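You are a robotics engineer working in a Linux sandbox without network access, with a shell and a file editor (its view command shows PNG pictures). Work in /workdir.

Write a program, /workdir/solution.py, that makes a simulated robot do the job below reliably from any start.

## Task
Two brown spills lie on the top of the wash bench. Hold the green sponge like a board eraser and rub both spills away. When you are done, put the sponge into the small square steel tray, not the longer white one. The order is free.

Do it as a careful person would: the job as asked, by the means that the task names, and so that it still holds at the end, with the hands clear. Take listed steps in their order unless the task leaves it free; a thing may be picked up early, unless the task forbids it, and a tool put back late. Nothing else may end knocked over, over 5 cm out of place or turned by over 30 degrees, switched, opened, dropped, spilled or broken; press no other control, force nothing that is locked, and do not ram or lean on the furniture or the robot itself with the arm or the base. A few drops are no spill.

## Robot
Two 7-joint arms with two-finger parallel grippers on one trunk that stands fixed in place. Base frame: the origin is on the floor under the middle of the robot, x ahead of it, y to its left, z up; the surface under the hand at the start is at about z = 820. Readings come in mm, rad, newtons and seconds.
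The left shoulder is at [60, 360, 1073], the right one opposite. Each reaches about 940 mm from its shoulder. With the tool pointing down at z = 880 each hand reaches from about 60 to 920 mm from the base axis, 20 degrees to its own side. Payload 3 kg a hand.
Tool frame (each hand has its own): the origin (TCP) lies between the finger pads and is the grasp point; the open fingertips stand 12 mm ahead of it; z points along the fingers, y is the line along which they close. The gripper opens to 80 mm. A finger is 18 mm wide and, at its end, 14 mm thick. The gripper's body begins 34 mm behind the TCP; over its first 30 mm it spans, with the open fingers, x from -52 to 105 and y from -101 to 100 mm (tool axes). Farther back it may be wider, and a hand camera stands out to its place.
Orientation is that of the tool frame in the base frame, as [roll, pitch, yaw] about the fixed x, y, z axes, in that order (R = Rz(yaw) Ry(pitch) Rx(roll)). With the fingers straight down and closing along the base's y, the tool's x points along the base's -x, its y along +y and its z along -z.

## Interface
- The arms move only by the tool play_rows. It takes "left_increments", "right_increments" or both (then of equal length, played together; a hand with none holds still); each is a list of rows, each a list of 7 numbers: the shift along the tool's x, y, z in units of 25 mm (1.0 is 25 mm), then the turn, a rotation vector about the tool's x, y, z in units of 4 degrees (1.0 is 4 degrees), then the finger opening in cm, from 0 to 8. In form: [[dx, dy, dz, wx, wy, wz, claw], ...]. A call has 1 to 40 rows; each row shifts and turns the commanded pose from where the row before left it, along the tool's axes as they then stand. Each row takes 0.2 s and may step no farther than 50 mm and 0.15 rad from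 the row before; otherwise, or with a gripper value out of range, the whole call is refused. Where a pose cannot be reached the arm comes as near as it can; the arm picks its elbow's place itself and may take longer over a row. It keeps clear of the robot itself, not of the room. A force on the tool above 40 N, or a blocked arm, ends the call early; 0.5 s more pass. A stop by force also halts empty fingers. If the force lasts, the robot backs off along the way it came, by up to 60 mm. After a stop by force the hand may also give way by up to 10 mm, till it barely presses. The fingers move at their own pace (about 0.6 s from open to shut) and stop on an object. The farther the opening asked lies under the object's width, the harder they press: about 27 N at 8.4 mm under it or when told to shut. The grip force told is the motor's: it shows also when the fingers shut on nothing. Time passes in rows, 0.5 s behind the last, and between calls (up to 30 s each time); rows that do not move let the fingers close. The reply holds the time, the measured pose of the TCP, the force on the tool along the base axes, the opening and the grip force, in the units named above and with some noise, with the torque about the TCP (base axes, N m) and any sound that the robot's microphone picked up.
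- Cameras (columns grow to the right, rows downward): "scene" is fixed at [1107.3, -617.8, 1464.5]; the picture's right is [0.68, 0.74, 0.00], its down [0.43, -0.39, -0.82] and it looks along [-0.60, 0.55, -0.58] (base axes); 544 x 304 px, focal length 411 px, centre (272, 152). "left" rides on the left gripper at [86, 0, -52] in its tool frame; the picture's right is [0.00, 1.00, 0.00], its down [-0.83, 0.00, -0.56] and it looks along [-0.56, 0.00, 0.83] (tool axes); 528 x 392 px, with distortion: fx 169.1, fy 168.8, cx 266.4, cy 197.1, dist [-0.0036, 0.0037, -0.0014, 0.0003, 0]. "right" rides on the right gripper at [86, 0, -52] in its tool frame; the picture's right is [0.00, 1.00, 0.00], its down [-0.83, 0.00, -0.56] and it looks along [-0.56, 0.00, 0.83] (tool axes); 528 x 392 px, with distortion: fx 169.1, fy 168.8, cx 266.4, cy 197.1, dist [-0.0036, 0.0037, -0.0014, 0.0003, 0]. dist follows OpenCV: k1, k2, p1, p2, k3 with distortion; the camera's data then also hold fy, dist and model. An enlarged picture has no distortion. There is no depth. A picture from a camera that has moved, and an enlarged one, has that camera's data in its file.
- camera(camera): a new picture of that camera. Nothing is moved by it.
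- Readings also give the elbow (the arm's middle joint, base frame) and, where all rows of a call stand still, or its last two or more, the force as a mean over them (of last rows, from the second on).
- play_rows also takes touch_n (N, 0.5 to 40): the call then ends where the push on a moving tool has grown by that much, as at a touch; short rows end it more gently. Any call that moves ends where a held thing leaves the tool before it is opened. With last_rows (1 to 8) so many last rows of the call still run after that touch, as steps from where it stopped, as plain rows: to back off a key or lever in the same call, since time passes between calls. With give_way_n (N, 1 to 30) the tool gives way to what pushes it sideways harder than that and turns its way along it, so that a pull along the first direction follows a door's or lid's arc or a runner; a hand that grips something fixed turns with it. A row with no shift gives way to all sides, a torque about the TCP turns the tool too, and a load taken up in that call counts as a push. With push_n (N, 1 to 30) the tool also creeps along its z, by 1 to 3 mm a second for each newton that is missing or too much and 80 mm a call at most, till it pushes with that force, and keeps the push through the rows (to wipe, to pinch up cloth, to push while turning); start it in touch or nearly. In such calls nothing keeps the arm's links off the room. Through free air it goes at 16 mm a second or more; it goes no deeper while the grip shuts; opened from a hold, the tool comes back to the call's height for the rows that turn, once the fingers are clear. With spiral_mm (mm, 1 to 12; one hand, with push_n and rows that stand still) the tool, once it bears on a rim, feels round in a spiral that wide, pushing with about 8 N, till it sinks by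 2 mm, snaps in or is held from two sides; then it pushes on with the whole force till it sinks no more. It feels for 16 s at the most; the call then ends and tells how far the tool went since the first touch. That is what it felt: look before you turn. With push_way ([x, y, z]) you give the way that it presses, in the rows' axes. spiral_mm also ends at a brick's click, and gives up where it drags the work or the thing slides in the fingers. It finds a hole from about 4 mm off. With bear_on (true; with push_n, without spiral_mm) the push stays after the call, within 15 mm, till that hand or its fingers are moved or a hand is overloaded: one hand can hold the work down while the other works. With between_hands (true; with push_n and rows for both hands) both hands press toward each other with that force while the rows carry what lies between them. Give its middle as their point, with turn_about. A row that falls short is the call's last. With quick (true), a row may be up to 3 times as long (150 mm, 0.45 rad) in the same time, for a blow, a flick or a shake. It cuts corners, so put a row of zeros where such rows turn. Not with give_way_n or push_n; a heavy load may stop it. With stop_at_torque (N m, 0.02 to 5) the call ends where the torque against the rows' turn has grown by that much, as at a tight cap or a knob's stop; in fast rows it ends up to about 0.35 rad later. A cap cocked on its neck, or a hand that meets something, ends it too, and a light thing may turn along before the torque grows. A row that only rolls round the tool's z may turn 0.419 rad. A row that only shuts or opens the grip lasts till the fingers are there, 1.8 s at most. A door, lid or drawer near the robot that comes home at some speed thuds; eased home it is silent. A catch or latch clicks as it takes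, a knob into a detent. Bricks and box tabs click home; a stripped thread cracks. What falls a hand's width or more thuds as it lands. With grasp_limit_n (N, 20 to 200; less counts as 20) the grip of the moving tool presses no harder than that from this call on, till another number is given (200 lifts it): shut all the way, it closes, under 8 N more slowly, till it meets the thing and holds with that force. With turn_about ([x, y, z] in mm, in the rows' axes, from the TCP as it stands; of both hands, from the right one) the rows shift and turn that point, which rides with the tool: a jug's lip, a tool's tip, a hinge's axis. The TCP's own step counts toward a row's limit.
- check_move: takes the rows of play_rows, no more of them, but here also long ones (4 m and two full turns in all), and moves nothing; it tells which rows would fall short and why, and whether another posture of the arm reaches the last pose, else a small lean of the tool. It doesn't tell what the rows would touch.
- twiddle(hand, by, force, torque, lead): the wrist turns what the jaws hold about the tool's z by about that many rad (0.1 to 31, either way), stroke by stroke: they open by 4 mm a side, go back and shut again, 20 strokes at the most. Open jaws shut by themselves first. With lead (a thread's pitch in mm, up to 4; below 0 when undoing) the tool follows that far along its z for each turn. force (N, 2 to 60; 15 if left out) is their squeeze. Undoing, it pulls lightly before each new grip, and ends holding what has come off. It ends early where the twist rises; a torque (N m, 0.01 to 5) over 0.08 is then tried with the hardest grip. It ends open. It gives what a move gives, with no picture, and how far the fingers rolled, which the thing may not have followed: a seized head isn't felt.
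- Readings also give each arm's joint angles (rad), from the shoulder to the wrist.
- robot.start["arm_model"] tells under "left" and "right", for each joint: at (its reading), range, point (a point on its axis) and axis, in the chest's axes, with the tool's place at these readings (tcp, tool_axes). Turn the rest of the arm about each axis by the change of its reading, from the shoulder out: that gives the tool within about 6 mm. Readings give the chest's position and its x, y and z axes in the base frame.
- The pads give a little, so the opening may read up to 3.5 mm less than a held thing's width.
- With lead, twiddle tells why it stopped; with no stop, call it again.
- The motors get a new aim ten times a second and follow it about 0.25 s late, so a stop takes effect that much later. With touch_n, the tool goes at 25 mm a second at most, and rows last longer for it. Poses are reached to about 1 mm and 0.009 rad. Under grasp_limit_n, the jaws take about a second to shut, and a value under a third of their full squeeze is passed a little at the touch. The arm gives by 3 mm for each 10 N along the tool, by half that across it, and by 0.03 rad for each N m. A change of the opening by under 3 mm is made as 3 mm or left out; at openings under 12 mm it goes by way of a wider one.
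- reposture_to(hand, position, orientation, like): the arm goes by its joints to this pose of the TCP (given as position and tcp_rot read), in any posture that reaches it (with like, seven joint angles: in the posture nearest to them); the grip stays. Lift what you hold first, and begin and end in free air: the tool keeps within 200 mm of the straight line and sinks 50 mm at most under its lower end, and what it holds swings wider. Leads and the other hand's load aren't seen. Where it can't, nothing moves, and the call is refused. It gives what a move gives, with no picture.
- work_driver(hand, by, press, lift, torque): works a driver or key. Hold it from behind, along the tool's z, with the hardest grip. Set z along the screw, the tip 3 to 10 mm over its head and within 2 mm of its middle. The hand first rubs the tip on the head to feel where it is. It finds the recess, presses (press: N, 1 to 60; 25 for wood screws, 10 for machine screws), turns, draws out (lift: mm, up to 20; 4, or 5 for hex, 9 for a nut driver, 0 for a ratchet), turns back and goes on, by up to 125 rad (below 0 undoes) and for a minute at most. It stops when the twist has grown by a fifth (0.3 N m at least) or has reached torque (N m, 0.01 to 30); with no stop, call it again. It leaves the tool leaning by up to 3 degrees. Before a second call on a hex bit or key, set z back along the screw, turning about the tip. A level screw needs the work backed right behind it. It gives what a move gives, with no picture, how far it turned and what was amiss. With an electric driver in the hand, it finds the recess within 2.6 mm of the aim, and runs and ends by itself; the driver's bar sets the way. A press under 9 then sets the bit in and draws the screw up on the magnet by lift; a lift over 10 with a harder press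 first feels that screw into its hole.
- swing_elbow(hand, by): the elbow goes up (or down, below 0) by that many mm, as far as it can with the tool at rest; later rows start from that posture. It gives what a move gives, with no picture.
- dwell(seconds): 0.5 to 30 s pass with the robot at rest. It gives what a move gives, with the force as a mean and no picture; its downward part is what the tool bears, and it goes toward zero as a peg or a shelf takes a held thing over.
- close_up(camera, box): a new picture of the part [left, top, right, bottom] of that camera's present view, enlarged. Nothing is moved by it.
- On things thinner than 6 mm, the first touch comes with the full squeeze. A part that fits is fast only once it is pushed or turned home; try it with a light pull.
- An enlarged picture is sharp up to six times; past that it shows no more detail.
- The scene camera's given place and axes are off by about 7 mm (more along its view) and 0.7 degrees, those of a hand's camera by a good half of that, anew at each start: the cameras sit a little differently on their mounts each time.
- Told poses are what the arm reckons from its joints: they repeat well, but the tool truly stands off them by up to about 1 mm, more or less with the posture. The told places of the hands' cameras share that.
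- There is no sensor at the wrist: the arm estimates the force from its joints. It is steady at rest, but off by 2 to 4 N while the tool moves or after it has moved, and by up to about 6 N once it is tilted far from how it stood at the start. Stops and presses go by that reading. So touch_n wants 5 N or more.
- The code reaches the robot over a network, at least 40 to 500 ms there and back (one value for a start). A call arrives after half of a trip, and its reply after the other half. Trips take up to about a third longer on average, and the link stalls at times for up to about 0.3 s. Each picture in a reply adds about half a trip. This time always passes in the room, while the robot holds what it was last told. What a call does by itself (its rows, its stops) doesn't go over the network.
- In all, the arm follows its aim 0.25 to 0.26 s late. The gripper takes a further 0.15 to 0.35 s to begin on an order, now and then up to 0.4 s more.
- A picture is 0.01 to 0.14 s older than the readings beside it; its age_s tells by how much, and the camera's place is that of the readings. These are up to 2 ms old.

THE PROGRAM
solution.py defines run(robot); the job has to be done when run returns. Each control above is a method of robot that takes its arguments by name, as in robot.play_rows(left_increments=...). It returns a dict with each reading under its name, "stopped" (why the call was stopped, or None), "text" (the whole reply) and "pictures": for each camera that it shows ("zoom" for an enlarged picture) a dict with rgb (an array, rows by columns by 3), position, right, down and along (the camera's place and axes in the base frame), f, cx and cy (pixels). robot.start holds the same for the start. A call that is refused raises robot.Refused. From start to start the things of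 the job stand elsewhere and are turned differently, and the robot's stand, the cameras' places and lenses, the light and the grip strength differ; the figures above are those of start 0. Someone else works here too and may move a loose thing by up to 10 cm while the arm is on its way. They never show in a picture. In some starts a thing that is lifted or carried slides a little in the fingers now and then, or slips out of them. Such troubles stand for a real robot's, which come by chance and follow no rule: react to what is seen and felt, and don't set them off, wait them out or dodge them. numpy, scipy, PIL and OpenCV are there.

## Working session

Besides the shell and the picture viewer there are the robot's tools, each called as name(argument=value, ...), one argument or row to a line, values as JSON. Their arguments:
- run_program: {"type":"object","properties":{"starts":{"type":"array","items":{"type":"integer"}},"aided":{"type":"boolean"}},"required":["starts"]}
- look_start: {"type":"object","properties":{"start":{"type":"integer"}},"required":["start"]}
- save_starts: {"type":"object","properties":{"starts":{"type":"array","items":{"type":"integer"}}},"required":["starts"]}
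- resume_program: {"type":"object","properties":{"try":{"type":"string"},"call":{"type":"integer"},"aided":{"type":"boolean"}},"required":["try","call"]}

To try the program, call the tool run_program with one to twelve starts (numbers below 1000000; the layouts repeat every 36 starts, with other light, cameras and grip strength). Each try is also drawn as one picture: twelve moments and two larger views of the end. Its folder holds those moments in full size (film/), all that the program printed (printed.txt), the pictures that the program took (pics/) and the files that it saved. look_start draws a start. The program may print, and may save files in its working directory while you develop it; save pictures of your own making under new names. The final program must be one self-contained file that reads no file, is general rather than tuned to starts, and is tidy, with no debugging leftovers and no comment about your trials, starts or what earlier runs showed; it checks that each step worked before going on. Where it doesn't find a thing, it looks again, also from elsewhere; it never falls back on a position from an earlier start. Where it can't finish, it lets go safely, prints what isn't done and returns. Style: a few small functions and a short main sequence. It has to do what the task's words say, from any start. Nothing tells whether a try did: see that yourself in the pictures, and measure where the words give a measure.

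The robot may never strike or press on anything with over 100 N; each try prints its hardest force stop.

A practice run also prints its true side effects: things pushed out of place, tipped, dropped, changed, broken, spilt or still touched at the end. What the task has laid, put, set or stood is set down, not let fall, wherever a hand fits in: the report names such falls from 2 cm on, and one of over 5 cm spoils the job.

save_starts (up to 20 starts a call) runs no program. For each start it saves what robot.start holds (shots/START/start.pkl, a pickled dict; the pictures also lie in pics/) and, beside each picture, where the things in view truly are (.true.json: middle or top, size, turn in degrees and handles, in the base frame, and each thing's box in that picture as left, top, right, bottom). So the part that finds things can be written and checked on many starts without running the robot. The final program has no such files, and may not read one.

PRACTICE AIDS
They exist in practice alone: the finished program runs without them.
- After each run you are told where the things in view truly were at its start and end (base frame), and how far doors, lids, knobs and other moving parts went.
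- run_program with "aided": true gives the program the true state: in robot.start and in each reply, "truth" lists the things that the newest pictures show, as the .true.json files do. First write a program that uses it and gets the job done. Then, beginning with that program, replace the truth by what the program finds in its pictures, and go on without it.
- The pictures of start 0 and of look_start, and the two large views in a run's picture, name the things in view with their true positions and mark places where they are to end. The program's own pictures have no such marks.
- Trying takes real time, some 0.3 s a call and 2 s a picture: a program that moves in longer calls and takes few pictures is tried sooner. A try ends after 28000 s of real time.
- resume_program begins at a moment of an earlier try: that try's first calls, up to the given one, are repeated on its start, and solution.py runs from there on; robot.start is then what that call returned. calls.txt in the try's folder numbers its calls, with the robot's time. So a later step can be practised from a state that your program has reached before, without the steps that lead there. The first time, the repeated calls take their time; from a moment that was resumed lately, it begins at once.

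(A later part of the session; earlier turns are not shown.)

```bash
cd /workdir; ls; ls dev runs; cat dev/core.py
```

```text
dev
pics
runs
shots
solution.py
start0
dev:
common.py
core.py
core_v1.py
data.py
debug_tail.py
exp1.py
lib.py
m.png
m2.png
mkset.py
mont.py
o.py
o1.png
o2.png
pl.py
rp.py
see.py
sheet.py
sheet_left_0.png
sheet_left_18.png
sheet_left_27.png
sheet_left_9.png
sheet_right_0.png
sheet_right_18.png
sheet_right_27.png
sheet_right_9.png
sheet_scene_0.png
sheet_scene_12.png
sheet_scene_24.png
spillrows.pkl
summ.py
t1.py
t2.py
t3.py
t4.py
t5.py
t6.py
t7.py
t8.py
trayset.pkl

runs:
003_start3
004_start8
005_start36
005_start37
005_start38
005_start39
005_start40
005_start41
005_start42
005_start43
005_start44
005_start45
005_start46
005_start47
006_start3
007_start3
008_start48
008_start49
008_start50
008_start51
008_start52
008_start53
009_start3
009_start48
010_start3
010_start48
010_start49
010_start50
011_start48
011_start49
011_start51
011_start52
012_start54
012_start55
012_start56
012_start57
012_start58
012_start59
012_start60
012_start61
012_start62
012_start63
012_start64
012_start65
013_start62
014_start62
015_start62
016_start62
"""Rub two spills off the wash bench with the sponge, then lay the sponge in the steel tray.

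Lengths are in mm, in the base frame. A hand's pose is [x, y, z, yaw, tilt]: at yaw 0 its camera
is on the robot's side, and a positive tilt points the fingers away from the camera.
"""
from collections import namedtuple
from itertools import product

import cv2
import numpy as np
from scipy import ndimage
from scipy.optimize import least_squares
from scipy.spatial.transform import Rotation

BENCH = 820.0
SPONGE = (90.0, 60.0, 32.0)
SPONGE_RESTS = (SPONGE, (90.0, 32.0, 60.0), (60.0, 32.0, 90.0))  # flat, on its side, on its end
TRAY = (160.0, 140.0, 50.0)
TRAY_FLOOR, RIM = BENCH + 4, BENCH + TRAY[2]
TALLEST = BENCH + 175
AREA, CELL = (380.0, 1120.0, -760.0, 520.0), 2.0  # mapped part of the room, and the map's grid

HOLD = 22.5  # the TCP's height over the underside of the held sponge
HOVER_Z, CARRY_Z, CLEAR_Z = BENCH + 80, BENCH + 130, BENCH + 220
OPEN, PINCH = 80.0, 18.0  # a tighter pinch squeezes the sponge out, a looser one lets it creep
PRESS_N, PASSES = 9.0, 8
LOOKOUTS = ((590, 265, 1180), (690, 200, 1120), (480, 330, 1200), (640, 400, 1180))  # left; right mirrored
PARKED = (450, 400, 1180)

# Points on the gripper in its tool frame: the body, the block in front of it, the camera.
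BODY = np.array([*product((-32, 32), np.linspace(-101, 101, 9), (-34, -110)),
                 *product((-52,), (-25, 25), (-40, -100)),
                 *product((96,), (-20, 20), (-45,)), *product((112,), (-20, 20), (-68,))], float)
OPEN_FINGERS = np.array([*product((-9, 9), (-56, -40, 40, 56), (12,))], float)

Sponge = namedtuple("Sponge", "at yaw size misfit camera_shift")
Tray = namedtuple("Tray", "at yaw score")


class Setback(Exception):
    """A step did not work out; it may after a fresh look."""
    weight = 1


class Knock(Setback):
    """A move ran into something, which must not happen over and over."""
    weight = 4


def way(angle):
    return np.array([np.cos(angle), np.sin(angle)])


def wrap(angle, period=2 * np.pi):
    return (angle + period / 2) % period - period / 2


def apart(a, b):
    return np.linalg.norm(np.subtract(a, b), axis=-1)


def at_height(pose, z):
    return np.array([pose[0], pose[1], z, pose[3], pose[4]])


def frame(pose):
    return Rotation.from_euler("yz", [-pose[4], pose[3]]).as_matrix() @ np.diag([-1.0, 1.0, -1.0])


def trace(start, waypoints, step):
    """Poses along straight legs, no farther apart than one row may go."""
    poses = []
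    for end in waypoints:
        count = max(apart(start[:3], end[:3]) / step, apart(start[3:], end[3:]) / 0.12)
        poses += list(np.linspace(start, end, int(count) + 2)[1:])
        start = end
    return poses


# ---------------------------------------------------------------- seeing

def grid(area=AREA, cell=CELL):
    return np.stack(np.meshgrid(np.arange(*area[:2], cell), np.arange(*area[2:], cell), indexing="ij"), -1)


def around(point, half):
    return (point[0] - half, point[0] + half, point[1] - half, point[1] + half)


def lookup(chart, points):
    cells = (np.atleast_2d(points)[:, :2] - AREA[::2]) / CELL
    return ndimage.map_coordinates(chart, cells.T, order=1, mode="nearest")


def project(pic, points):
    ray = points - pic["position"]
    depth = np.maximum(ray @ pic["along"], 1.0)
    x, y = ray @ pic["right"] / depth, ray @ pic["down"] / depth
    k1, k2, p1, p2, k3 = pic.get("dist", np.zeros(5))
    r2 = np.minimum(x * x + y * y, 6.0)
    radial = 1 + r2 * (k1 + r2 * (k2 + r2 * k3))
    x, y = (x * radial + 2 * p1 * x * y + p2 * (r2 + 2 * x * x),
            y * radial + 2 * p2 * x * y + p1 * (r2 + 2 * y * y))
    return pic["f"] * x + pic["cx"], pic.get("fy", pic["f"]) * y + pic["cy"]


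def top_view(pic, z, xy):
    """A hand camera's picture laid on the level plane z, and where the gripper leaves it in view."""
    u, v = project(pic, np.dstack([xy, np.full(xy.shape[:2], z)]))
    rgb = cv2.remap(pic["rgb"].astype(np.float32), u.astype(np.float32), v.astype(np.float32),
                    cv2.INTER_LINEAR, borderMode=cv2.BORDER_REPLICATE)
    side, low = np.abs(u - pic["cx"]) / pic["f"], (v - pic["cy"]) / pic["f"]
    fingers = (low > 0.25) & (side > 0.3) & (side < 0.42 + low)
    return rgb, (u > 1) & (u < pic["rgb"].shape[1] - 2) & (v > 1) & (low < 0.78) & ~fingers


def is_green(rgb):
    """Clearly green patches, together with the duller green that adjoins them."""
    r, g, b = np.moveaxis(cv2.GaussianBlur(rgb.astype(np.float32), (0, 0), 0.8), -1, 0)
    excess = (g - (r + b) / 2 - 3) / (g + 1)
    clear = ndimage.binary_opening((excess > 0.24) & (g > 1.12 * b) & (g > 1.3 * r), iterations=2)
    dull = ndimage.binary_opening((excess > 0.14) & (g > 1.05 * b) & (g > 1.18 * r), iterations=2)
    return ndimage.binary_propagation(clear, mask=dull)


def blobs(mask, least, most, cell=CELL):
    labels, _ = ndimage.label(mask)
    areas = np.bincount(labels.ravel()) * cell ** 2
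    return [labels == k for k in range(1, len(areas)) if least < areas[k] < most]


def distance_to(mask):
    return ndimage.distance_transform_edt(~mask) * CELL if mask.any() else np.full(mask.shape, 1000.0)


def fit_block(outline, pic, z, size):
    """Place a rounded block on the bench so that its silhouette on the plane z fits the outline.

    How far the camera truly stands off its told place, along its view, is fitted with it.
    """
    ways, rounding = way(np.linspace(0.05, 2 * np.pi + 0.05, 48, endpoint=False)), 7.0
    seen = ((outline - pic["position"][:2]) @ ways).max(0)
    corners = np.array([*product((-1, 1), (-1, 1))]) * (np.array(size[:2]) / 2 - rounding)
    blur = 0.6 * (pic["position"][2] - z) / pic["f"]

    def misfit(guess):
        eye = pic["position"] + guess[3] * pic["along"]
        scales = (pic["position"][2] - z) / (eye[2] - BENCH - np.array([[2.0], [size[2] - 1]]))
        placed = guess[:2] - eye[:2] + corners @ np.array([way(guess[2]), way(guess[2] + np.pi / 2)])
        return np.append((((placed @ ways).max(0) + rounding) * scales).max(0) + blur - seen, 0.4 * guess[3])

    best = min((least_squares(misfit, [*outline.mean(0), yaw, 0], x_scale=[1, 1, 0.02, 1])
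                for yaw in np.arange(4) * np.pi / 4), key=lambda fit: fit.cost)
    return Sponge(best.x[:2], best.x[2], size, np.sqrt(np.mean(best.fun ** 2)), best.x[3])


def find_sponge(*pics):
    """The best fitting green block; it counts as lying flat unless another rest fits far better."""
    z, xy, found = BENCH + SPONGE[2] / 2, grid(cell=1.5), []
    for pic in pics:
        green = is_green(top_view(pic, z, xy)[0])
        u, v = project(pic, np.dstack([xy, np.full(xy.shape[:2], z)]))
        green &= (u > 0) & (u < pic["rgb"].shape[1]) & (v > 0) & (v < pic["rgb"].shape[0])
        for blob in blobs(green, 1500, 40000, 1.5):
            outline = xy[blob & ~ndimage.binary_erosion(blob)]
            found += [fit_block(outline, pic, z, size) for size in SPONGE_RESTS]
    return min((s for s in found if s.misfit < 12), default=None,
               key=lambda s: s.misfit if s.size == SPONGE else 1.5 * s.misfit + 1.5)


def find_tray(pic, near=None, sides=4):
    """The rectangle of the tray's size at rim height that has a bright line along so many sides."""
    area = AREA if near is None else around(near.at, 220)
    rgb, seen = top_view(pic, RIM, grid(area))
    seen &= distance_to(is_green(rgb)) > 6
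    light = cv2.GaussianBlur(np.log(rgb.mean(-1) + 20), (0, 0), 0.7)
    rows, cols = light.shape
    span, best = int(np.hypot(rows, cols)), Tray(None, 0.0, 0.0)
    for degrees in range(0, 90, 3):
        turn = cv2.getRotationMatrix2D((cols / 2, rows / 2), degrees, 1)
        turn[:, 2] += (span - cols) / 2, (span - rows) / 2
        turned = cv2.warpAffine(light, turn, (span, span), borderMode=cv2.BORDER_REPLICATE)
        valid = cv2.warpAffine(seen.astype(np.float32), turn, (span, span))
        lines = [line_strength(turned, valid, axis) for axis in (0, 1)]
        for yaw, size in zip(np.radians([-degrees, 90 - degrees]), (TRAY[:2], TRAY[1::-1])):
            if sides < 4 and abs(wrap(yaw - near.yaw, np.pi)) > 0.6:
                continue
            walls = np.sort([np.roll(lines[axis], sign * round((size[axis] / 2 - 2) / CELL), axis)
                             for axis in (0, 1) for sign in (1, -1)], 0)[-sides:]
            score = (walls.mean(0) + walls[0]) / 2
            row, col = np.unravel_index(score.argmax(), score.shape)
            if score[row, col] > best.score:
                place = (cv2.invertAffineTransform(turn) @ [col, row, 1])[::-1] * CELL + area[::2]
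                best = Tray(place, yaw, score[row, col])
    return best if best.score > 0.7 else None


def line_strength(light, valid, axis):
    """How much a bright line or edge, as long as a tray's wall, runs square to this axis."""
    a, b = (light - np.roll(light, shift, axis) for shift in (2, -2))
    ridge = np.clip(np.minimum(a, b) / 0.07, -0.5, 1) + np.clip(np.maximum(a, b) / 0.27, 0, 1)
    total, share = (ndimage.uniform_filter1d(m, int(110 / CELL), 1 - axis) for m in (ridge * valid, valid))
    line = total / np.maximum(share, 0.5)
    return (line + ndimage.maximum_filter1d(line, 3, axis)) / 2


def tint(pic, z):
    """Top view in log colour, relative to the bench, which fills most of the middle of the view."""
    rgb, seen = top_view(pic, BENCH, grid((500, 900, -450, 350), 8.0))
    bench = np.median(np.log(rgb[seen] + 8), 0)
    rgb, seen = top_view(pic, z, grid())
    return np.log(cv2.GaussianBlur(rgb, (0, 0), 1.0) + 8) - bench, seen


def find_bare_bench(pic):
    colour, seen = tint(pic, BENCH)
    light = colour.mean(-1)
    plain = (seen & (ndimage.gaussian_gradient_magnitude(light, 1.0) < 0.025)
             & (np.abs(light) < 0.45) & (np.ptp(colour, axis=-1) < 0.12))
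    patches = blobs(ndimage.binary_opening(plain, iterations=3), 0, np.inf)
    return ndimage.binary_closing(max(patches, key=np.sum, default=plain), iterations=5)


def find_spills(pic, bare):
    """The points of each dark brown patch that is wholly in view, with bare bench around it."""
    colour, seen = tint(pic, BENCH)
    red, green, blue = np.moveaxis(colour, -1, 0)
    brown = ndimage.binary_closing(seen & (red - blue > 0.17) & (red - green > 0.08), iterations=2)
    spills = []
    for patch in blobs(ndimage.binary_fill_holes(brown), 1500, 12000):
        ring = np.abs(distance_to(patch) - 14) < 4
        if np.median(green[patch]) < -0.1 and bare[ring].mean() > 0.5 and seen[ring].mean() > 0.75:
            spills.append(grid()[patch])
    return spills


def find_stain(pic, spill):
    """Points at a spill's place that are still browner than the bench around; None if it is hidden."""
    middle = spill.mean(0)
    radius = apart(spill, middle).max() + 12
    xy = grid(around(middle, radius + 25))
    rgb, seen = top_view(pic, BENCH, xy)
    seen &= distance_to(is_green(rgb)) > 10
    inside = apart(xy, middle) < radius
    if seen[apart(xy, middle) < radius - 20].mean() < 0.9:
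        return None
    colour = np.log(cv2.GaussianBlur(rgb, (0, 0), 1.5) + 8)
    warmth = colour[..., 0] - colour[..., 2]
    stain = seen & inside & (warmth - np.median(warmth[seen & ~inside]) > 0.045)
    return xy[ndimage.binary_opening(stain)]


def find_tall_things(pics):
    """Distance from each place to dark things that show at every height in every view."""
    dark, shown = True, False
    for pic, height in product(pics, (5, 40, 75)):
        colour, seen = tint(pic, BENCH + height)
        red, green, blue = np.moveaxis(colour, -1, 0)
        metal = (blue < -0.55) | (red - blue > 0.2) & (blue < 0.1)
        dark, shown = dark & (~seen | metal & (green - red < 0.3)), shown | seen & (height == 5)
    cores = distance_to(~ndimage.binary_fill_holes(distance_to(dark & shown) < 8)) > 40
    cores &= ~ndimage.binary_propagation(cores & (np.indices(cores.shape)[0] == 0), mask=cores)  # the floor
    return distance_to(cores) - 32


# ---------------------------------------------------------------- moving

class Hand:
    def __init__(self, robot, side):
        self.robot, self.side = robot, side
        self.shoulder = np.add(robot.start["chest position"], robot.start["arm_model"][side]["point"][0])
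        self.opening, self.camera_shift = OPEN, 0.0
        self.held = None  # the sponge's silhouette in the camera, as it was picked up
        self.read(robot.start)

    def read(self, reply):
        self.axes = Rotation.from_euler("xyz", reply[self.side + "_tcp_rot"]).as_matrix()
        self.pose = np.array([*reply[self.side + "_position"],
                              np.arctan2(-self.axes[0, 1], self.axes[1, 1]), np.arcsin(-self.axes[2, 0])])
        self.width = reply[self.side + "_grip_width"]

    def look(self):
        pic = self.robot.camera(camera=self.side)["pictures"][self.side]
        return {**pic, "position": pic["position"] + self.camera_shift * pic["along"]}

    def play(self, rows, **options):
        """Play the rows; tells why they were stopped, if they were."""
        for first in range(0, len(rows), 40):
            batch = [[*map(float, row), self.opening / 10] for row in rows[first:first + 40]]
            try:
                reply = self.robot.play_rows(**{self.side + "_increments": batch}, **options)
            except self.robot.Refused as why:
                raise Setback(f"a move was refused: {why}")
            self.read(reply)
            if self.held is not None and self.width < PINCH + 1.5:
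                self.held = None
                raise Setback("the sponge slipped out of the fingers")
            if reply["stopped"]:
                return reply["stopped"]
        return None

    def rows(self, waypoints, step):
        point, axes, rows = self.pose[:3], self.axes, []
        for pose in trace(self.pose, waypoints, step):
            turn = Rotation.from_matrix(axes.T @ frame(pose)).as_rotvec(degrees=True)
< truncated lines 404-461 >
...side."""
        if self.tray is None:
            return np.full(np.shape(points)[:-1], 1000.0)
        axes = np.array([way(self.tray.yaw), way(self.tray.yaw + np.pi / 2)])
        return (np.abs((points[..., :2] - self.tray.at) @ axes.T) - np.array(TRAY[:2]) / 2).max(-1)

    def clearance(self, pose, parts=BODY):
        """The least gap between these parts of a hand at this pose and tall things or the tray's walls."""
        points = pose[:3] + parts @ frame(pose).T
        gaps = np.minimum(np.where(points[:, 2] < TALLEST, lookup(self.to_tall, points), 1000),
                          np.where(points[:, 2] < RIM + 3, np.abs(self.outside_tray(points)), 1000))
        return gaps.min()

    def free_spot(self, hands, near):
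        """A place with bare bench all round, in easy reach of these hands and close to `near`."""
        xy = grid()
        cost = apart(xy, near) + 4 * np.maximum(90 - self.to_edge, 0) + 8 * np.maximum(150 - self.to_tall, 0)
        cost += 8 * np.maximum(110 - self.outside_tray(xy), 0) + 1000 * (self.to_edge < 55)
        for hand in hands:
            cost += 8 * np.maximum(apart(xy, hand.shoulder[:2]) - 740, 0)
        return xy[np.unravel_index(cost.argmin(), cost.shape)]


def travel(place, hand, goal):
    """Go to the goal over the low things and round the tall ones, or else over those too."""
    level = HOVER_Z if hand.held is None else CARRY_Z
    start, end = (at_height(pose, max(pose[2], level)) for pose in (hand.pose, goal))
    wanted = min(20, place.clearance(start) - 3, place.clearance(end) - 3)
    routes = [[start, (start + end) / 2 - [back, 0, 0, 0, 0], end] for back in (0, 40, 80, 120)]
    over = [hand.within_reach(at_height(pose, max(pose[2], CLEAR_Z))) for pose in (start, end)]
    route = next((r for r in routes if min(map(place.clearance, trace(start, r, 20))) >= wanted),
                 [start, *over, end])
    hand.move(*route, goal, step=35.0 if hand.held is None else 25.0)


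def park(place, hand):
    if apart(hand.pose[:3], hand.upright(PARKED)[:3]) > 10:
        travel(place, hand, hand.upright(PARKED))


def look_from(place, hand, pose):
    """A picture from this pose, with empty fingers out of the way or the sponge still well in them."""
    travel(place, hand, pose)
    if hand.held is None and hand.opening < OPEN:
        hand.grip(OPEN)
    pic = hand.look()
    if hand.held is not None:
        now = is_green(pic["rgb"])
        if (now & hand.held).sum() < 0.7 * (now | hand.held).sum():
            raise Setback("the sponge has slid in the fingers")
    return pic


def note_spills(place, pic, bare):
    for spill in find_spills(pic, bare):
        if len(place.spills) < 2 and all(apart(spill.mean(0), s.mean(0)) > 60 for s in place.spills):
            place.spills.append(spill)


def survey(place):
    """Map the bench with both empty hands, from further lookouts until all that is needed shows."""
    for lookout in LOOKOUTS:
        pics = {hand.side: look_from(place, hand, hand.upright(lookout))
                for hand in sorted(place.hands, key=lambda h: h.pose[2])}
        place.sponge = find_sponge(*pics.values())
        place.tray = find_tray(pics["right"]) or find_tray(pics["left"])
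        place.to_tall = find_tall_things(pics.values())
        bare = {side: find_bare_bench(pic) for side, pic in pics.items()}
        for side in ("left", "right"):
            note_spills(place, pics[side], bare[side])
        free = bare["left"] | bare["right"] | (place.sponge is not None and apart(grid(), place.sponge.at) < 80)
        place.to_edge = distance_to(~np.pad(free, 1))[1:-1, 1:-1]
        if place.sponge and place.tray and len(place.spills) == 2:
            return
    if not place.sponge:
        raise Setback("the sponge is nowhere to be seen")


# ---------------------------------------------------------------- handling the sponge

def grip_pose(place, hand, sponge, spare):
    """An upright grip across the flat sponge's width that the hand reaches freely, or None."""
    heading = hand.heading(sponge.at)
    floor = TRAY_FLOOR if place.outside_tray(sponge.at) < 0 else BENCH
    for turn in sorted(wrap(sponge.yaw - heading + np.array([0, np.pi])), key=abs):
        pose = np.array([*sponge.at, floor + HOLD, heading + turn, 0.0])
        if (sponge.size == SPONGE and hand.reaches(at_height(pose, CARRY_Z), spare)
                and place.clearance(pose) > spare and place.clearance(pose, OPEN_FINGERS) > spare / 2):
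            return pose
    return None


def line_up(place, hand):
    """Hover over the sponge, following it if it was moved, and return the pose to grip it in."""
    sponge, place.sponge = place.sponge, None
    for _ in range(4):
        pose = grip_pose(place, hand, sponge, 0)
        if pose is None:
            break
        if apart(hand.pose[:3], at_height(pose, HOVER_Z)[:3]) < 15 and abs(hand.pose[3] - pose[3]) < 0.15:
            return pose
        sponge = find_sponge(look_from(place, hand, at_height(pose, HOVER_Z)))
        if sponge is None or sponge.misfit > 5:
            break
        if apart(sponge.at, pose[:2]) < 25:
            hand.camera_shift += sponge.camera_shift
    raise Setback("the sponge cannot be gripped where it was seen")


def pick_up(place, hand):
    """Grip the sponge from above by its long sides, once it is seen to lie between the fingers."""
    park(place, place.other(hand))
    pose = line_up(place, hand)
    hand.move(at_height(pose, HOVER_Z))
    if hand.feel(pose, 8.0) and hand.pose[2] > pose[2] + 4:
        raise Setback("a finger met something beside the sponge")
    gap = pose[:2] + grid((-30, 11, -16, 17)) @ np.array([way(pose[3]), way(pose[3] + np.pi / 2)])
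    if is_green(top_view(hand.look(), pose[2] - HOLD + SPONGE[2], gap)[0]).mean() < 0.85:
        raise Setback("the sponge is not between the fingers")
    hand.grip(PINCH)
    hand.move(at_height(pose, pose[2] + 15))
    if hand.width < PINCH + 1.5:
        raise Setback("the fingers did not close on the sponge")
    hand.held = is_green(hand.look()["rgb"])


def touch_down(hand, pose, lowest):
    """Lower the held sponge until it bears on the surface, which is expected at the pose."""
    touched = hand.feel(at_height(pose, lowest))
    if touched and hand.pose[2] > pose[2] + 6:
        touched = hand.feel(at_height(pose, lowest))
    if hand.pose[2] > max(pose[2], lowest) + 22:
        raise Setback("the sponge met something on the way down")
    return touched


def release(hand):
    hand.grip(SPONGE[1] + 10)
    hand.move(at_height(hand.pose, max(HOVER_Z, hand.pose[2] + 40)), step=15.0)


def set_down(place, hand):
    """Lay the sponge on the bench nearby, where both hands reach it."""
    spot = place.free_spot(place.hands, hand.pose[:2])
    pose = np.array([*spot, BENCH + HOLD, 0.0, 0.0])
    travel(place, hand, at_height(pose, CARRY_Z))
    place.to_edge = np.minimum(place.to_edge, apart(grid(), spot))
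    touch_down(hand, pose, BENCH + 15)
    release(hand)


def let_go(place):
    for hand in place.hands:
        if hand.held is not None:
            set_down(place, hand)


def look_afresh(place):
    let_go(place)
    survey(place)


def stroke(place, hand, start, end, tip_z, press):
    """Draw the shut fingertips from start to end at this height, or pressed on what is there."""
    def poses(turn, tilt):
        pose = np.array([*start, tip_z, hand.heading(start) + turn, tilt])
        pose[:3] -= 12 * frame(pose)[:, 2]
        return pose, pose + [*(end - start), 0, 0, 0]

    options = [poses(turn, tilt) for tilt in np.radians([0, 15, 25, 33]) for turn in (0, 0.4, -0.4, 0.8, -0.8)]
    options = [pair for pair in options if all(hand.reaches(at_height(p, HOVER_Z), 5) for p in pair)]
    first, last = max(options, key=lambda pair: min(25, *map(place.clearance, pair)), default=(None, None))
    if first is None or place.clearance(first) < -10:
        raise Setback("the sponge is out of reach")
    park(place, place.other(hand))
    hand.grip(0.0)
    travel(place, hand, at_height(first, max(HOVER_Z, first[2] + 35)))
    if hand.feel(first - [0, 0, 12 * press, 0, 0]) != press:
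        raise Setback("the sponge is not where it was seen")
    hand.move(at_height(last, hand.pose[2] - 1.5 * press), step=10.0)


def rearrange(place):
    """Tip a standing sponge flat, or slide a flat one to where a hand can grip it."""
    sponge, place.sponge = place.sponge, None
    hand = min(place.hands, key=lambda h: apart(h.shoulder[:2], sponge.at))
    if sponge.size == SPONGE:
        stroke(place, hand, sponge.at, place.free_spot([hand], sponge.at), BENCH + SPONGE[2], True)
    else:
        across = way(sponge.yaw + np.pi / 2)
        across = max(across, -across, key=lambda a: lookup(place.to_edge, sponge.at + 70 * a)[0])
        stroke(place, hand, sponge.at - 48 * across, sponge.at + 35 * across, BENCH + sponge.size[2] - 12, False)


def fetch(place, hand):
    """Get the sponge into this hand, by way of the other hand where need be."""
    for _ in range(6):
        if hand.held is not None:
            return
        if place.sponge is None:
            look_afresh(place)
        takers = [h for h in (hand, place.other(hand)) if grip_pose(place, h, place.sponge, 12) is not None]
        if takers:
            pick_up(place, takers[0])
        else:
            rearrange(place)
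    raise Setback(f"the {hand.side} hand cannot get hold of the sponge")


# ---------------------------------------------------------------- the job

def rub(place, hand, points):
    """Press the sponge flat on the bench and rub to and fro, lane by lane, over the points."""
    (x0, y0), (x1, y1) = points.min(0), points.max(0)
    lanes = np.linspace(y0 + 12, y1 - 12, int((y1 - y0) / 30) + 1)
    path = [np.array([x, y, BENCH + HOLD, 0.0, 0.0])
            for k, y in enumerate(lanes) for x in ((x0, x1), (x1, x0))[k % 2]]
    travel(place, hand, at_height(path[0], CARRY_Z))
    if not touch_down(hand, path[0], BENCH + 15):
        raise Setback("the sponge does not reach the bench")
    for _ in range(PASSES):
        hand.move(*(at_height(pose, hand.pose[2]) for pose in path), step=14.0, push_n=PRESS_N)
        if hand.pose[2] < BENCH + 15:
            raise Setback("the sponge has slid up between the fingers")
        path.reverse()


def inspect(place, hand, spill):
    """What is left of the spill, seen past the held sponge."""
    for shift in ((72, 0), (85, -25), (60, -60)):
        pose = hand.within_reach([*(spill.mean(0) + shift), CARRY_Z + 5, 0.0, 0.0])
        stain = find_stain(look_from(place, hand, pose), spill)
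        if stain is not None:
            return stain
    raise Setback("the spill's place is hidden")


def clean(place, spill):
    hand = min(place.hands, key=lambda h: max(apart(h.shoulder[:2], s).max() for s in place.spills))
    fetch(place, hand)
    stain = inspect(place, hand, spill)
    for _ in range(2):
        rub(place, hand, np.vstack([spill, stain]))
        stain = inspect(place, hand, spill)
        if len(stain) < 10:
            return
    raise Setback("a stain is left")


def tray_pose(place, hand):
    """Where the held sponge rests squarely on the tray's floor; a far tray takes a tilted hand."""
    tray, heading = place.tray, hand.heading(place.tray.at)
    turns = sorted((abs(wrap(tray.yaw + k * np.pi / 2 - heading)) + 0.5 * (k % 2 == 0), k) for k in range(4))
    for tilt, back, (_, k) in product(np.radians([0, 8, 15, 22, 30]), (0, 12), turns):
        z = TRAY_FLOOR + HOLD * np.cos(tilt) + SPONGE[0] / 2 * np.sin(tilt)
        yaw = heading + wrap(tray.yaw + k * np.pi / 2 - heading)
        pose = np.array([*(tray.at - back * way(heading)), z, yaw, tilt])
        pose[2] = max(z, RIM + 5 - (BODY @ frame(pose).T)[:, 2].min())
        if hand.reaches(at_height(pose, CARRY_Z), 3) and place.clearance(pose) > 8:
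            return pose
    raise Setback("the tray is out of reach")


def lay_in_tray(place, hand):
    """Carry the sponge over the tray, following it if it was moved, and set the sponge down."""
    for _ in range(4):
        if place.tray is None:
            raise Setback("the steel tray is not to be seen")
        pose = tray_pose(place, hand)
        if apart(hand.pose[:2], pose[:2]) < 15 and abs(hand.pose[3] - pose[3]) < 0.15 and hand.pose[2] > RIM:
            hand.move(at_height(pose, CARRY_Z))
            touch_down(hand, pose, max(pose[2] - 8, RIM + 4 - (BODY @ frame(pose).T)[:, 2].min()))
            return release(hand)
        pic = look_from(place, hand, at_height(pose, CARRY_Z))
        place.tray = find_tray(pic, place.tray, sides=3) or place.tray._replace(score=0)
        if not place.tray.score:
            break
    raise Setback("the steel tray is not where it was seen")


def in_tray(place, sponge):
    """Whether the whole sponge lies on the tray's floor, between its walls."""
    if sponge is None or sponge.misfit > 6:
        return False
    corners = np.array([*product((-0.5, 0.5), (-0.5, 0.5))]) * sponge.size[:2]
    corners = sponge.at + corners @ np.array([way(sponge.yaw), way(sponge.yaw + np.pi / 2)])
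    return place.outside_tray(corners).max() < 4


def put_away(place):
    if place.tray is None:
        raise Setback("the steel tray is nowhere to be seen")
    hand = min(place.hands, key=lambda h: apart(h.shoulder[:2], place.tray.at))
    if not in_tray(place, place.sponge) or grip_pose(place, hand, place.sponge, 12) is not None:
        fetch(place, hand)
        lay_in_tray(place, hand)
    pic = look_from(place, hand, hand.within_reach([*(place.tray.at + [30, 0]), CLEAR_Z, 0.0, 0.0]))
    place.tray = find_tray(pic, place.tray) or place.tray
    if not in_tray(place, find_sponge(pic)):
        raise Setback("the sponge does not lie in the tray")


def clear_hands(place):
    let_go(place)
    for hand in place.hands:
        park(place, hand)


def persist(what, step, place, *arguments):
    """Do a step, and after a setback do it again from a fresh look; tells whether it was done."""
    setbacks = 0
    while setbacks < 8:
        try:
            if setbacks:
                look_afresh(place)
            step(place, *arguments)
            return True
        except Setback as why:
            print(f"Setback in {what}: {why}")
            setbacks += why.weight
    print(f"Not done: {what}")
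    return False


def run(robot):
    place = Workplace(robot)
    done = [persist("finding the sponge", survey, place), len(place.spills) == 2]
    if not done[1]:
        print(f"Not done: only {len(place.spills)} of the two spills were found")
    for spill in place.spills:
        done.append(persist(f"rubbing away the spill at {spill.mean(0).round()}", clean, place, spill))
    done.append(persist("putting the sponge into the steel tray", put_away, place))
    done.append(persist("clearing the hands", clear_hands, place))
    if all(done):
        print("Both spills are rubbed away and the sponge lies in the steel tray.")
```

```bash
cd /workdir; cat dev/debug_tail.py; cat dev/summ.py; cat dev/pl.py dev/rp.py dev/mkset.py; cat solution.py | head -60
```

```text
# ---- development only
import pickle, sys, functools
_log = open("log.txt", "w")
def _say(*a): print(" ".join(map(str, a)).replace("np.float64", "").replace("np.float32", "").replace("array", ""), file=_log, flush=True)
np.set_printoptions(precision=2, suppress=True)
def _truth(r):
    out = []
    for t in r.get("truth", []) or []:
        if t["name"] == "sponge": out.append(("S", t["centre"], t.get("top_z")))
        if t["name"] == "drip tray": out.append(("T", t["centre"], t["yaw"]))
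    return out
class _Spy:
    def __init__(s, r): s.r = r; s.start = r.start; s.Refused = r.Refused; s.n = 0
    def play_rows(s, **k):
        r = s.r.play_rows(**k); s.n += 1
        h = "left" if "left_increments" in k else "right"
        _say("  ", s.n, h[0], len(k[h + "_increments"]), {a: b for a, b in k.items() if "incr" not in a} or "", "t", r["time_s"], r[h + "_position"], "F", r[h + "_wrist_force"], "w", r[h + "_grip_width"], r[h + "_gripper_force"], [(np.array(x[1]) - r[h + "_position"]).round() for x in _truth(r) if x[0] == "S" and r[h + "_grip_width"] < 62] or "", (r["stopped"] or "")[:90],
             [l for l in r["text"].split("\n") if "sound" in l or "short" in l or "heard" in l] or "")
        return r
    def camera(s, **k):
        r = s.r.camera(**k); s.n += 1; _say("  ", s.n, "cam", k["camera"], _truth(r)); return r
def _wrap(name, show):
    f = globals()[name]
    def g(*a, **k):
        if not show: _say(name)
        try: v = f(*a, **k)
        except Setback as e: _say("   !!", name, e); raise
        if show: _say("      ", name, "->", show(v, *a))
        return v
    globals()[name] = g
for _n in "survey pick_up set_down rearrange rub inspect lay_in_tray clear_hands".split(): _wrap(_n, None)
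_wrap("in_tray", lambda v, *a: v)
_wrap("find_sponge", lambda v, *a: v and (v.at.round(), round(np.degrees(v.yaw)), v.size[2], round(v.misfit, 1), round(v.camera_shift, 1)))
_wrap("find_tray", lambda v, *a, **k: v and (v.at.round(), round(np.degrees(v.yaw)), round(v.score, 2)))
def _peak(pic, spill):
    m = spill.mean(0); r = apart(spill, m).max() + 12; xy = grid(around(m, r + 25)); rgb, seen = top_view(pic, BENCH, xy)
    seen &= distance_to(is_green(rgb)) > 10; inside = apart(xy, m) < r
    c = np.log(cv2.GaussianBlur(rgb, (0, 0), 1.5) + 8); w = c[..., 0] - c[..., 2]; w -= np.median(w[seen & ~inside])
    return round(float(np.percentile(w[seen & inside], 99)), 3)
_wrap("find_stain", lambda v, *a: None if v is None else (len(v), _peak(*a), a[1].mean(0).round()))
_look = Hand.look
def _l(h):
    p = _look(h)
    if h.held is not None: _say("       iou", round((is_green(p["rgb"]) & h.held).sum() / (is_green(p["rgb"]) | h.held).sum(), 2))
    return p
Hand.look = _l
_run = run
def run(robot):
    _run(_Spy(robot))
import sys,re,glob
for d in sorted(sum((glob.glob(f'runs/{a}*') for a in sys.argv[1:]),[])):
    L=open(d+'/log.txt').read().split('\n')
    w=[float(m.group(1)) for l in L if (m:=re.search(r' w ([\d.]+) ',l)) and 10<float(m.group(1))<50]
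    off=[float(m.group(1)) for l in L if (m:=re.search(r'\[\(\[.*?, .*?, +([-\d.]+)\]\)\]',l)) and 'w 0.0' not in l]
    z=[float(m.group(1)) for l in L if 'push_n' in l and (m:=re.search(r', ([\d.]+)\] F',l))]
    iou=[float(l.split()[-1]) for l in L if ' iou ' in l]
    st=[m.group(1)+'/'+m.group(2) for l in L if (m:=re.search(r'find_stain -> \((\d+), ([-\d.]+)',l)) and int(m.group(1))<500]
    steps=''.join({'survey':'S','pick_up':'P','set_down':'d','rearrange':'R','rub':'r','lay_in_tray':'T','clear_hands':'.'}.get(l,'') for l in L)
    tr=[m.group(1) for l in L if (m:=re.search(r'find_tray -> .*\(([\d.]+)\)\)',l))]
    print(d[5:],steps,'w',w and (min(w),max(w)),'off',off and min(off),'z',z and min(z),'iou',iou and min(iou),st,'tray',' '.join(tr), 'NONE'*any('find_tray -> None' in l for l in L), 'HEARD'*any('heard' in l for l in L))
import glob,re
def pics(d):
    """(file, log line, following lines) for each picture of a run"""
    P=sorted((f for f in glob.glob(d+'/pics/*.png') if '000_' not in f))
    L=open(d+'/log.txt').read().split('\n')
    C=[i for i,l in enumerate(L) if ' cam ' in l]
    out=[]
    for f,i in zip(P,C):
        nxt=[]
        for l in L[i+1:i+5]:
            if re.match(r' +\d+ ',l): break
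            nxt.append(l.strip())
        out.append((f,L[i],nxt))
    return out
import json,cv2,numpy as np
def rp(f):
    j=json.load(open(f[:-4]+'.json'))
    p={k:(np.array(v) if isinstance(v,list) else v) for k,v in j.items()}
    p['rgb']=np.ascontiguousarray(cv2.imread(f)[...,::-1]); return p
import sys,re,glob,pickle; sys.path.insert(0,'dev')
from pl import *; from rp import *
import data as D
S=[]
for d in sorted(glob.glob('runs/0*_start*')):
    try: P=pics(d)
    except FileNotFoundError: continue
    shift={'left':0,'right':0}; seen={}
    for f,l,n in P:
        side='left' if 'left' in f else 'right'
        m=re.search(r"'T', \[([-\d.]+), ([-\d.]+), ([-\d.]+)\], ([-\d.]+)",l)
        p=rp(f); z=p['position'][2]
        sh=[re.search(r'find_sponge.*\(([-\d.]+)\)\)$',x) for x in n]
        if m and float(m.group(3))>800 and side=='right' and any('find_tray' in x for x in n):
            kind='survey' if z>1150 else 'final' if z>1060 else 'hover'
            seen[kind]=seen.get(kind,0)+1
            if seen[kind]<=(4 if kind=='hover' else 2):
                S.append(dict(f=f,kind=kind,shift=shift[side],t=np.array([float(m.group(1)),float(m.group(2)),np.radians(float(m.group(4)))])))
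        if 930<z<960 and sh and sh[0] and int(d[5:8])>=9: shift[side]+=float(sh[0].group(1))
pickle.dump(S,open('dev/trayset.pkl','wb'))
import collections; print(collections.Counter(s['kind'] for s in S), np.round([s['shift'] for s in S if s['kind']=='final']))
def run(robot):
    def show(r):
        print(r.get("time_s"), r.get("right_position"), r.get("right_grip_width"), r.get("right_wrist_force"), [(t["centre"], t.get("top_z")) for t in r.get("truth", []) if t["name"] == "sponge"])
    robot.camera(camera="right")
    show(robot.play_rows(right_increments=[[0,0,0,0,0,0,8.0]]*2))
    show(robot.play_rows(right_increments=[[0,0,0,0,0,0,8.0]]*2))
    robot.camera(camera="right")
    for k in range(3): show(robot.play_rows(right_increments=[[0,0,-0.5,0,0,0,8.0]]))
    robot.camera(camera="right")
```

```bash
cd /workdir; sed -n 275,350p dev/core.py; cp dev/core.py solution.py
```

```text
    def read(self, reply):
        self.axes = Rotation.from_euler("xyz", reply[self.side + "_tcp_rot"]).as_matrix()
        self.pose = np.array([*reply[self.side + "_position"],
                              np.arctan2(-self.axes[0, 1], self.axes[1, 1]), np.arcsin(-self.axes[2, 0])])
        self.width = reply[self.side + "_grip_width"]

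    def look(self):
        pic = self.robot.camera(camera=self.side)["pictures"][self.side]
        return {**pic, "position": pic["position"] + self.camera_shift * pic["along"]}

    def play(self, rows, **options):
        """Play the rows; tells why they were stopped, if they were."""
        for first in range(0, len(rows), 40):
            batch = [[*map(float, row), self.opening / 10] for row in rows[first:first + 40]]
            try:
                reply = self.robot.play_rows(**{self.side + "_increments": batch}, **options)
            except self.robot.Refused as why:
                raise Setback(f"a move was refused: {why}")
            self.read(reply)
            if self.held is not None and self.width < PINCH + 1.5:
                self.held = None
                raise Setback("the sponge slipped out of the fingers")
            if reply["stopped"]:
                return reply["stopped"]
        return None

    def rows(self, waypoints, step):
        point, axes, rows = self.pose[:3], self.axes, []
        for pose in trace(self.pose, waypoints, step):
            turn = Rotation.from_matrix(axes.T @ frame(pose)).as_rotvec(degrees=True)
            rows.append([*(axes.T @ (pose[:3] - point) / 25), *(turn / 4)])
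            point, axes = pose[:3], frame(pose)
        return rows

    def move(self, *waypoints, step=30.0, **options):
        stopped = self.play(self.rows(waypoints, step), **options)
        if stopped:
            raise (Knock if "force" in stopped or "blocked" in stopped else Setback)(stopped)
        if not options and apart(self.pose[:3], waypoints[-1][:3]) > 2.5:
            self.play(self.rows(waypoints[-1:], step))
            if apart(self.pose[:3], waypoints[-1][:3]) > 8:
                raise Setback(f"the {self.side} arm fell short")

    def feel(self, pose, newtons=6.0):
        """Go slowly toward the pose; tells whether a touch ended the move."""
        return self.play(self.rows([pose], 4.0), touch_n=newtons) is not None

    def grip(self, opening):
        self.held, self.opening = None, opening
        self.play([np.zeros(6)] * 2)

    def heading(self, point):
        return np.arctan2(point[1] - self.shoulder[1], point[0] - self.shoulder[0])

    def upright(self, place):
        """The upright pose at a place that is given for the left hand and mirrored for the right."""
        return np.array([place[0], place[1] * np.sign(self.shoulder[1]), place[2], 0.0, 0.0])

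    def reaches(self, pose, spare=0.0):
        """Whether the wrist, 207 mm up the tool's axis and 88 mm beside it, is within the arm's span."""
        along = frame(pose)[:, 2]
        flange = pose[:3] - 207 * along - self.shoulder
        span = np.hypot(flange @ along, np.linalg.norm(np.cross(flange, along)) - 88)
        return span < 712 - spare and abs(pose[3] - self.heading(pose)) < 1.9 - spare / 100

    def within_reach(self, pose):
        pose = np.array(pose, float)
        for _ in range(40):
            if self.reaches(np.array([*pose[:3], self.heading(pose), pose[4]]), 8):
                break
            pose[:2] -= 5 * way(self.heading(pose))
        return pose


class Workplace:
```

```bash
cd /workdir; tail -32 runs/012_start62/log.txt; for d in 013 014 015 016; do echo $d; cat runs/${d}_start62/printed.txt; done; ls runs/016_start62/pics
```

```text
   71 l 8  t 232.4 [449.0, 399.7, 1179.8] F [0.9, 1.5, 2.4] w 79.9 0.0   
   72 r 12  t 235.5 [626.2, -112.4, 899.1] F [-1.5, 0.0, 0.6] w 79.9 0.1   
   73 cam right [('S', [633.0, -112.0, 836.0], 852.0), ('T', [552.0, -573.0, 845.0], -52.0)]
       find_sponge -> (([ 630., -109.]), 180, 32.0, (0.3), (-3.4))
   74 r 1  t 236.7 [630.6, -108.7, 900.7] F [-1.0, 0.3, 0.1] w 79.9 0.1   
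   75 r 15 {'touch_n': 8.0} t 240.3 [630.4, -108.5, 842.3] F [-0.6, 0.0, 0.8] w 79.9 0.1   
   76 cam right [('S', [633.0, -112.0, 836.0], 852.0), ('T', [552.0, -573.0, 845.0], -52.0)]
   77 r 2  t 243.2 [630.6, -108.4, 842.8] F [-0.9, -0.4, 3.1] w 21.3 22.8 [([ 2.,  0., -6.])]  
   78 r 1  t 244.1 [630.3, -108.4, 856.3] F [1.0, 1.6, -1.2] w 21.3 22.3 [([ 3.,  0., -8.])]  
   79 cam right [('S', [633.0, -108.0, 848.0], 866.0), ('T', [552.0, -573.0, 845.0], -52.0)]
lay_in_tray
   80 r 25  t 250.1 [550.9, -565.6, 952.3] F [0.8, 0.3, 0.9] w 21.3 21.6 [([ 2.,  2., -9.])]  
   81 r 1  t 251.0 [553.8, -565.5, 950.2] F [-0.8, 0.3, -0.1] w 21.3 22.2 [([ 2.,  2., -9.])]  
   82 cam right [('S', [556.0, -564.0, 940.0], 959.0), ('T', [552.0, -573.0, 845.0], -52.0)]
       iou 0.94
       find_tray -> (([ 550., -570.]), -51, (0.91))
   83 r 16  t 255.3 [550.9, -569.5, 949.4] F [0.9, 1.7, -0.7] w 21.3 21.6 [([ 2., -2., -9.])]  
   84 cam right [('S', [553.0, -571.0, 940.0], 959.0), ('T', [552.0, -573.0, 845.0], -52.0)]
       iou 0.82
       find_tray -> (([ 556., -572.]), -51, (1.08))
   85 r 1  t 256.6 [555.2, -572.1, 950.5] F [-0.5, 1.7, -1.9] w 21.3 21.7 [([  2.,  -2., -10.])]  
   86 r 28 {'touch_n': 6.0} t 262.9 [555.5, -571.8, 848.6] F [-0.5, 1.3, 1.4] w 21.3 22.3 [([ 2., -2., -7.])] stopped in row 28 (right hand): the force on the tool changed by as much as was asked; the 
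   87 r 2  t 264.6 [555.6, -571.8, 848.1] F [-0.5, 1.4, 0.6] w 69.4 0.0   
   88 r 4  t 266.0 [554.8, -571.8, 899.5] F [0.0, 0.8, -1.3] w 69.4 0.1   
   89 r 10  t 268.6 [586.2, -571.1, 1040.6] F [0.8, 0.1, -1.3] w 69.4 0.1   
   90 r 2  t 269.9 [586.3, -571.1, 1040.4] F [0.8, 0.0, -1.4] w 79.4 0.0   
   91 cam right [('S', [577.0, -566.0, 840.0], 856.0), ('T', [552.0, -573.0, 845.0], -52.0)]
       find_tray -> (([ 552., -568.]), -51, (1.6))
       find_sponge -> (([ 586., -560.]), 126, 32.0, (2.9), (18.7))
       in_tray -> True
clear_hands
   92 r 10  t 273.3 [450.4, -399.7, 1180.8] F [1.6, 1.2, 0.9] w 79.4 0.0   
013
Traceback (most recent call last):
  File "solution.py", line 4, in run
    show(robot.camera(camera="right"))
    ~~~~^^^^^^^^^^^^^^^^^^^^^^^^^^^^^^
  File "solution.py", line 3, in show
    print(r["time_s"], r["right_position"], r["right_grip_width"], r["right_wrist_force"], [(t["centre"], t.get("top_z")) for t in r.get("truth", []) if t["name"] == "sponge"])
          ~^^^^^^^^^^
KeyError: 'time_s'
014
None None None None [([557.0, -574.0, 842.0], 858.0)]
264.6 [555.2, -572.1, 847.9] 69.4 [-0.1, 1.3, 0.7] [([560.0, -573.0, 841.0], 857.0)]
266.0 [555.0, -571.4, 899.7] 69.4 [-0.1, 0.8, -1.5] [([577.0, -566.0, 840.0], 856.0)]
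None None None None [([577.0, -566.0, 840.0], 856.0)]
267.6 [554.5, -571.5, 1000.1] 69.4 [-1.2, 0.2, -1.2] [([577.0, -566.0, 840.0], 856.0)]
269.3 [554.5, -571.4, 1000.0] 79.4 [-1.2, 0.3, -1.1] [([577.0, -566.0, 840.0], 856.0)]
015
264.6 [555.2, -572.1, 847.9] 69.4 [-0.2, 1.3, 0.7] [([560.0, -573.0, 841.0], 857.0)]
265.6 [555.2, -572.1, 847.9] 69.4 [-0.2, 1.3, 0.6] [([560.0, -573.0, 841.0], 857.0)]
266.7 [555.4, -570.9, 854.8] 69.4 [0.1, -0.2, 0.2] [([560.0, -573.0, 844.0], 863.0)]
267.5 [555.1, -571.6, 859.8] 69.4 [-0.8, 2.4, -2.5] [([560.0, -574.0, 846.0], 868.0)]
268.3 [555.2, -571.3, 866.1] 69.4 [0.1, 0.7, -1.9] [([561.0, -574.0, 849.0], 874.0)]
269.2 [554.9, -571.3, 872.7] 69.4 [-1.4, 0.4, -1.7] [([562.0, -575.0, 851.0], 879.0)]
270.0 [555.2, -571.5, 878.9] 69.4 [-1.4, -0.3, -0.2] [([563.0, -575.0, 854.0], 884.0)]
016
264.8 [555.4, -572.2, 848.0] 79.4 [-0.2, 1.6, 0.8] [([564.0, -570.0, 841.0], 857.0)]
265.8 [555.4, -572.2, 848.1] 79.4 [-0.2, 1.6, 0.9] [([564.0, -570.0, 841.0], 857.0)]
266.8 [555.2, -571.6, 859.8] 79.4 [0.0, 1.5, -0.8] [([564.0, -571.0, 846.0], 868.0)]
267.8 [555.1, -571.7, 873.3] 79.4 [-1.3, 1.1, -2.5] [([566.0, -572.0, 852.0], 880.0)]
268.6 [554.8, -571.7, 885.4] 79.4 [1.2, -0.2, -0.9] [([570.0, -572.0, 856.0], 888.0)]
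117_right.json
117_right.png
120_right.json
120_right.png
124_right.json
124_right.png
```

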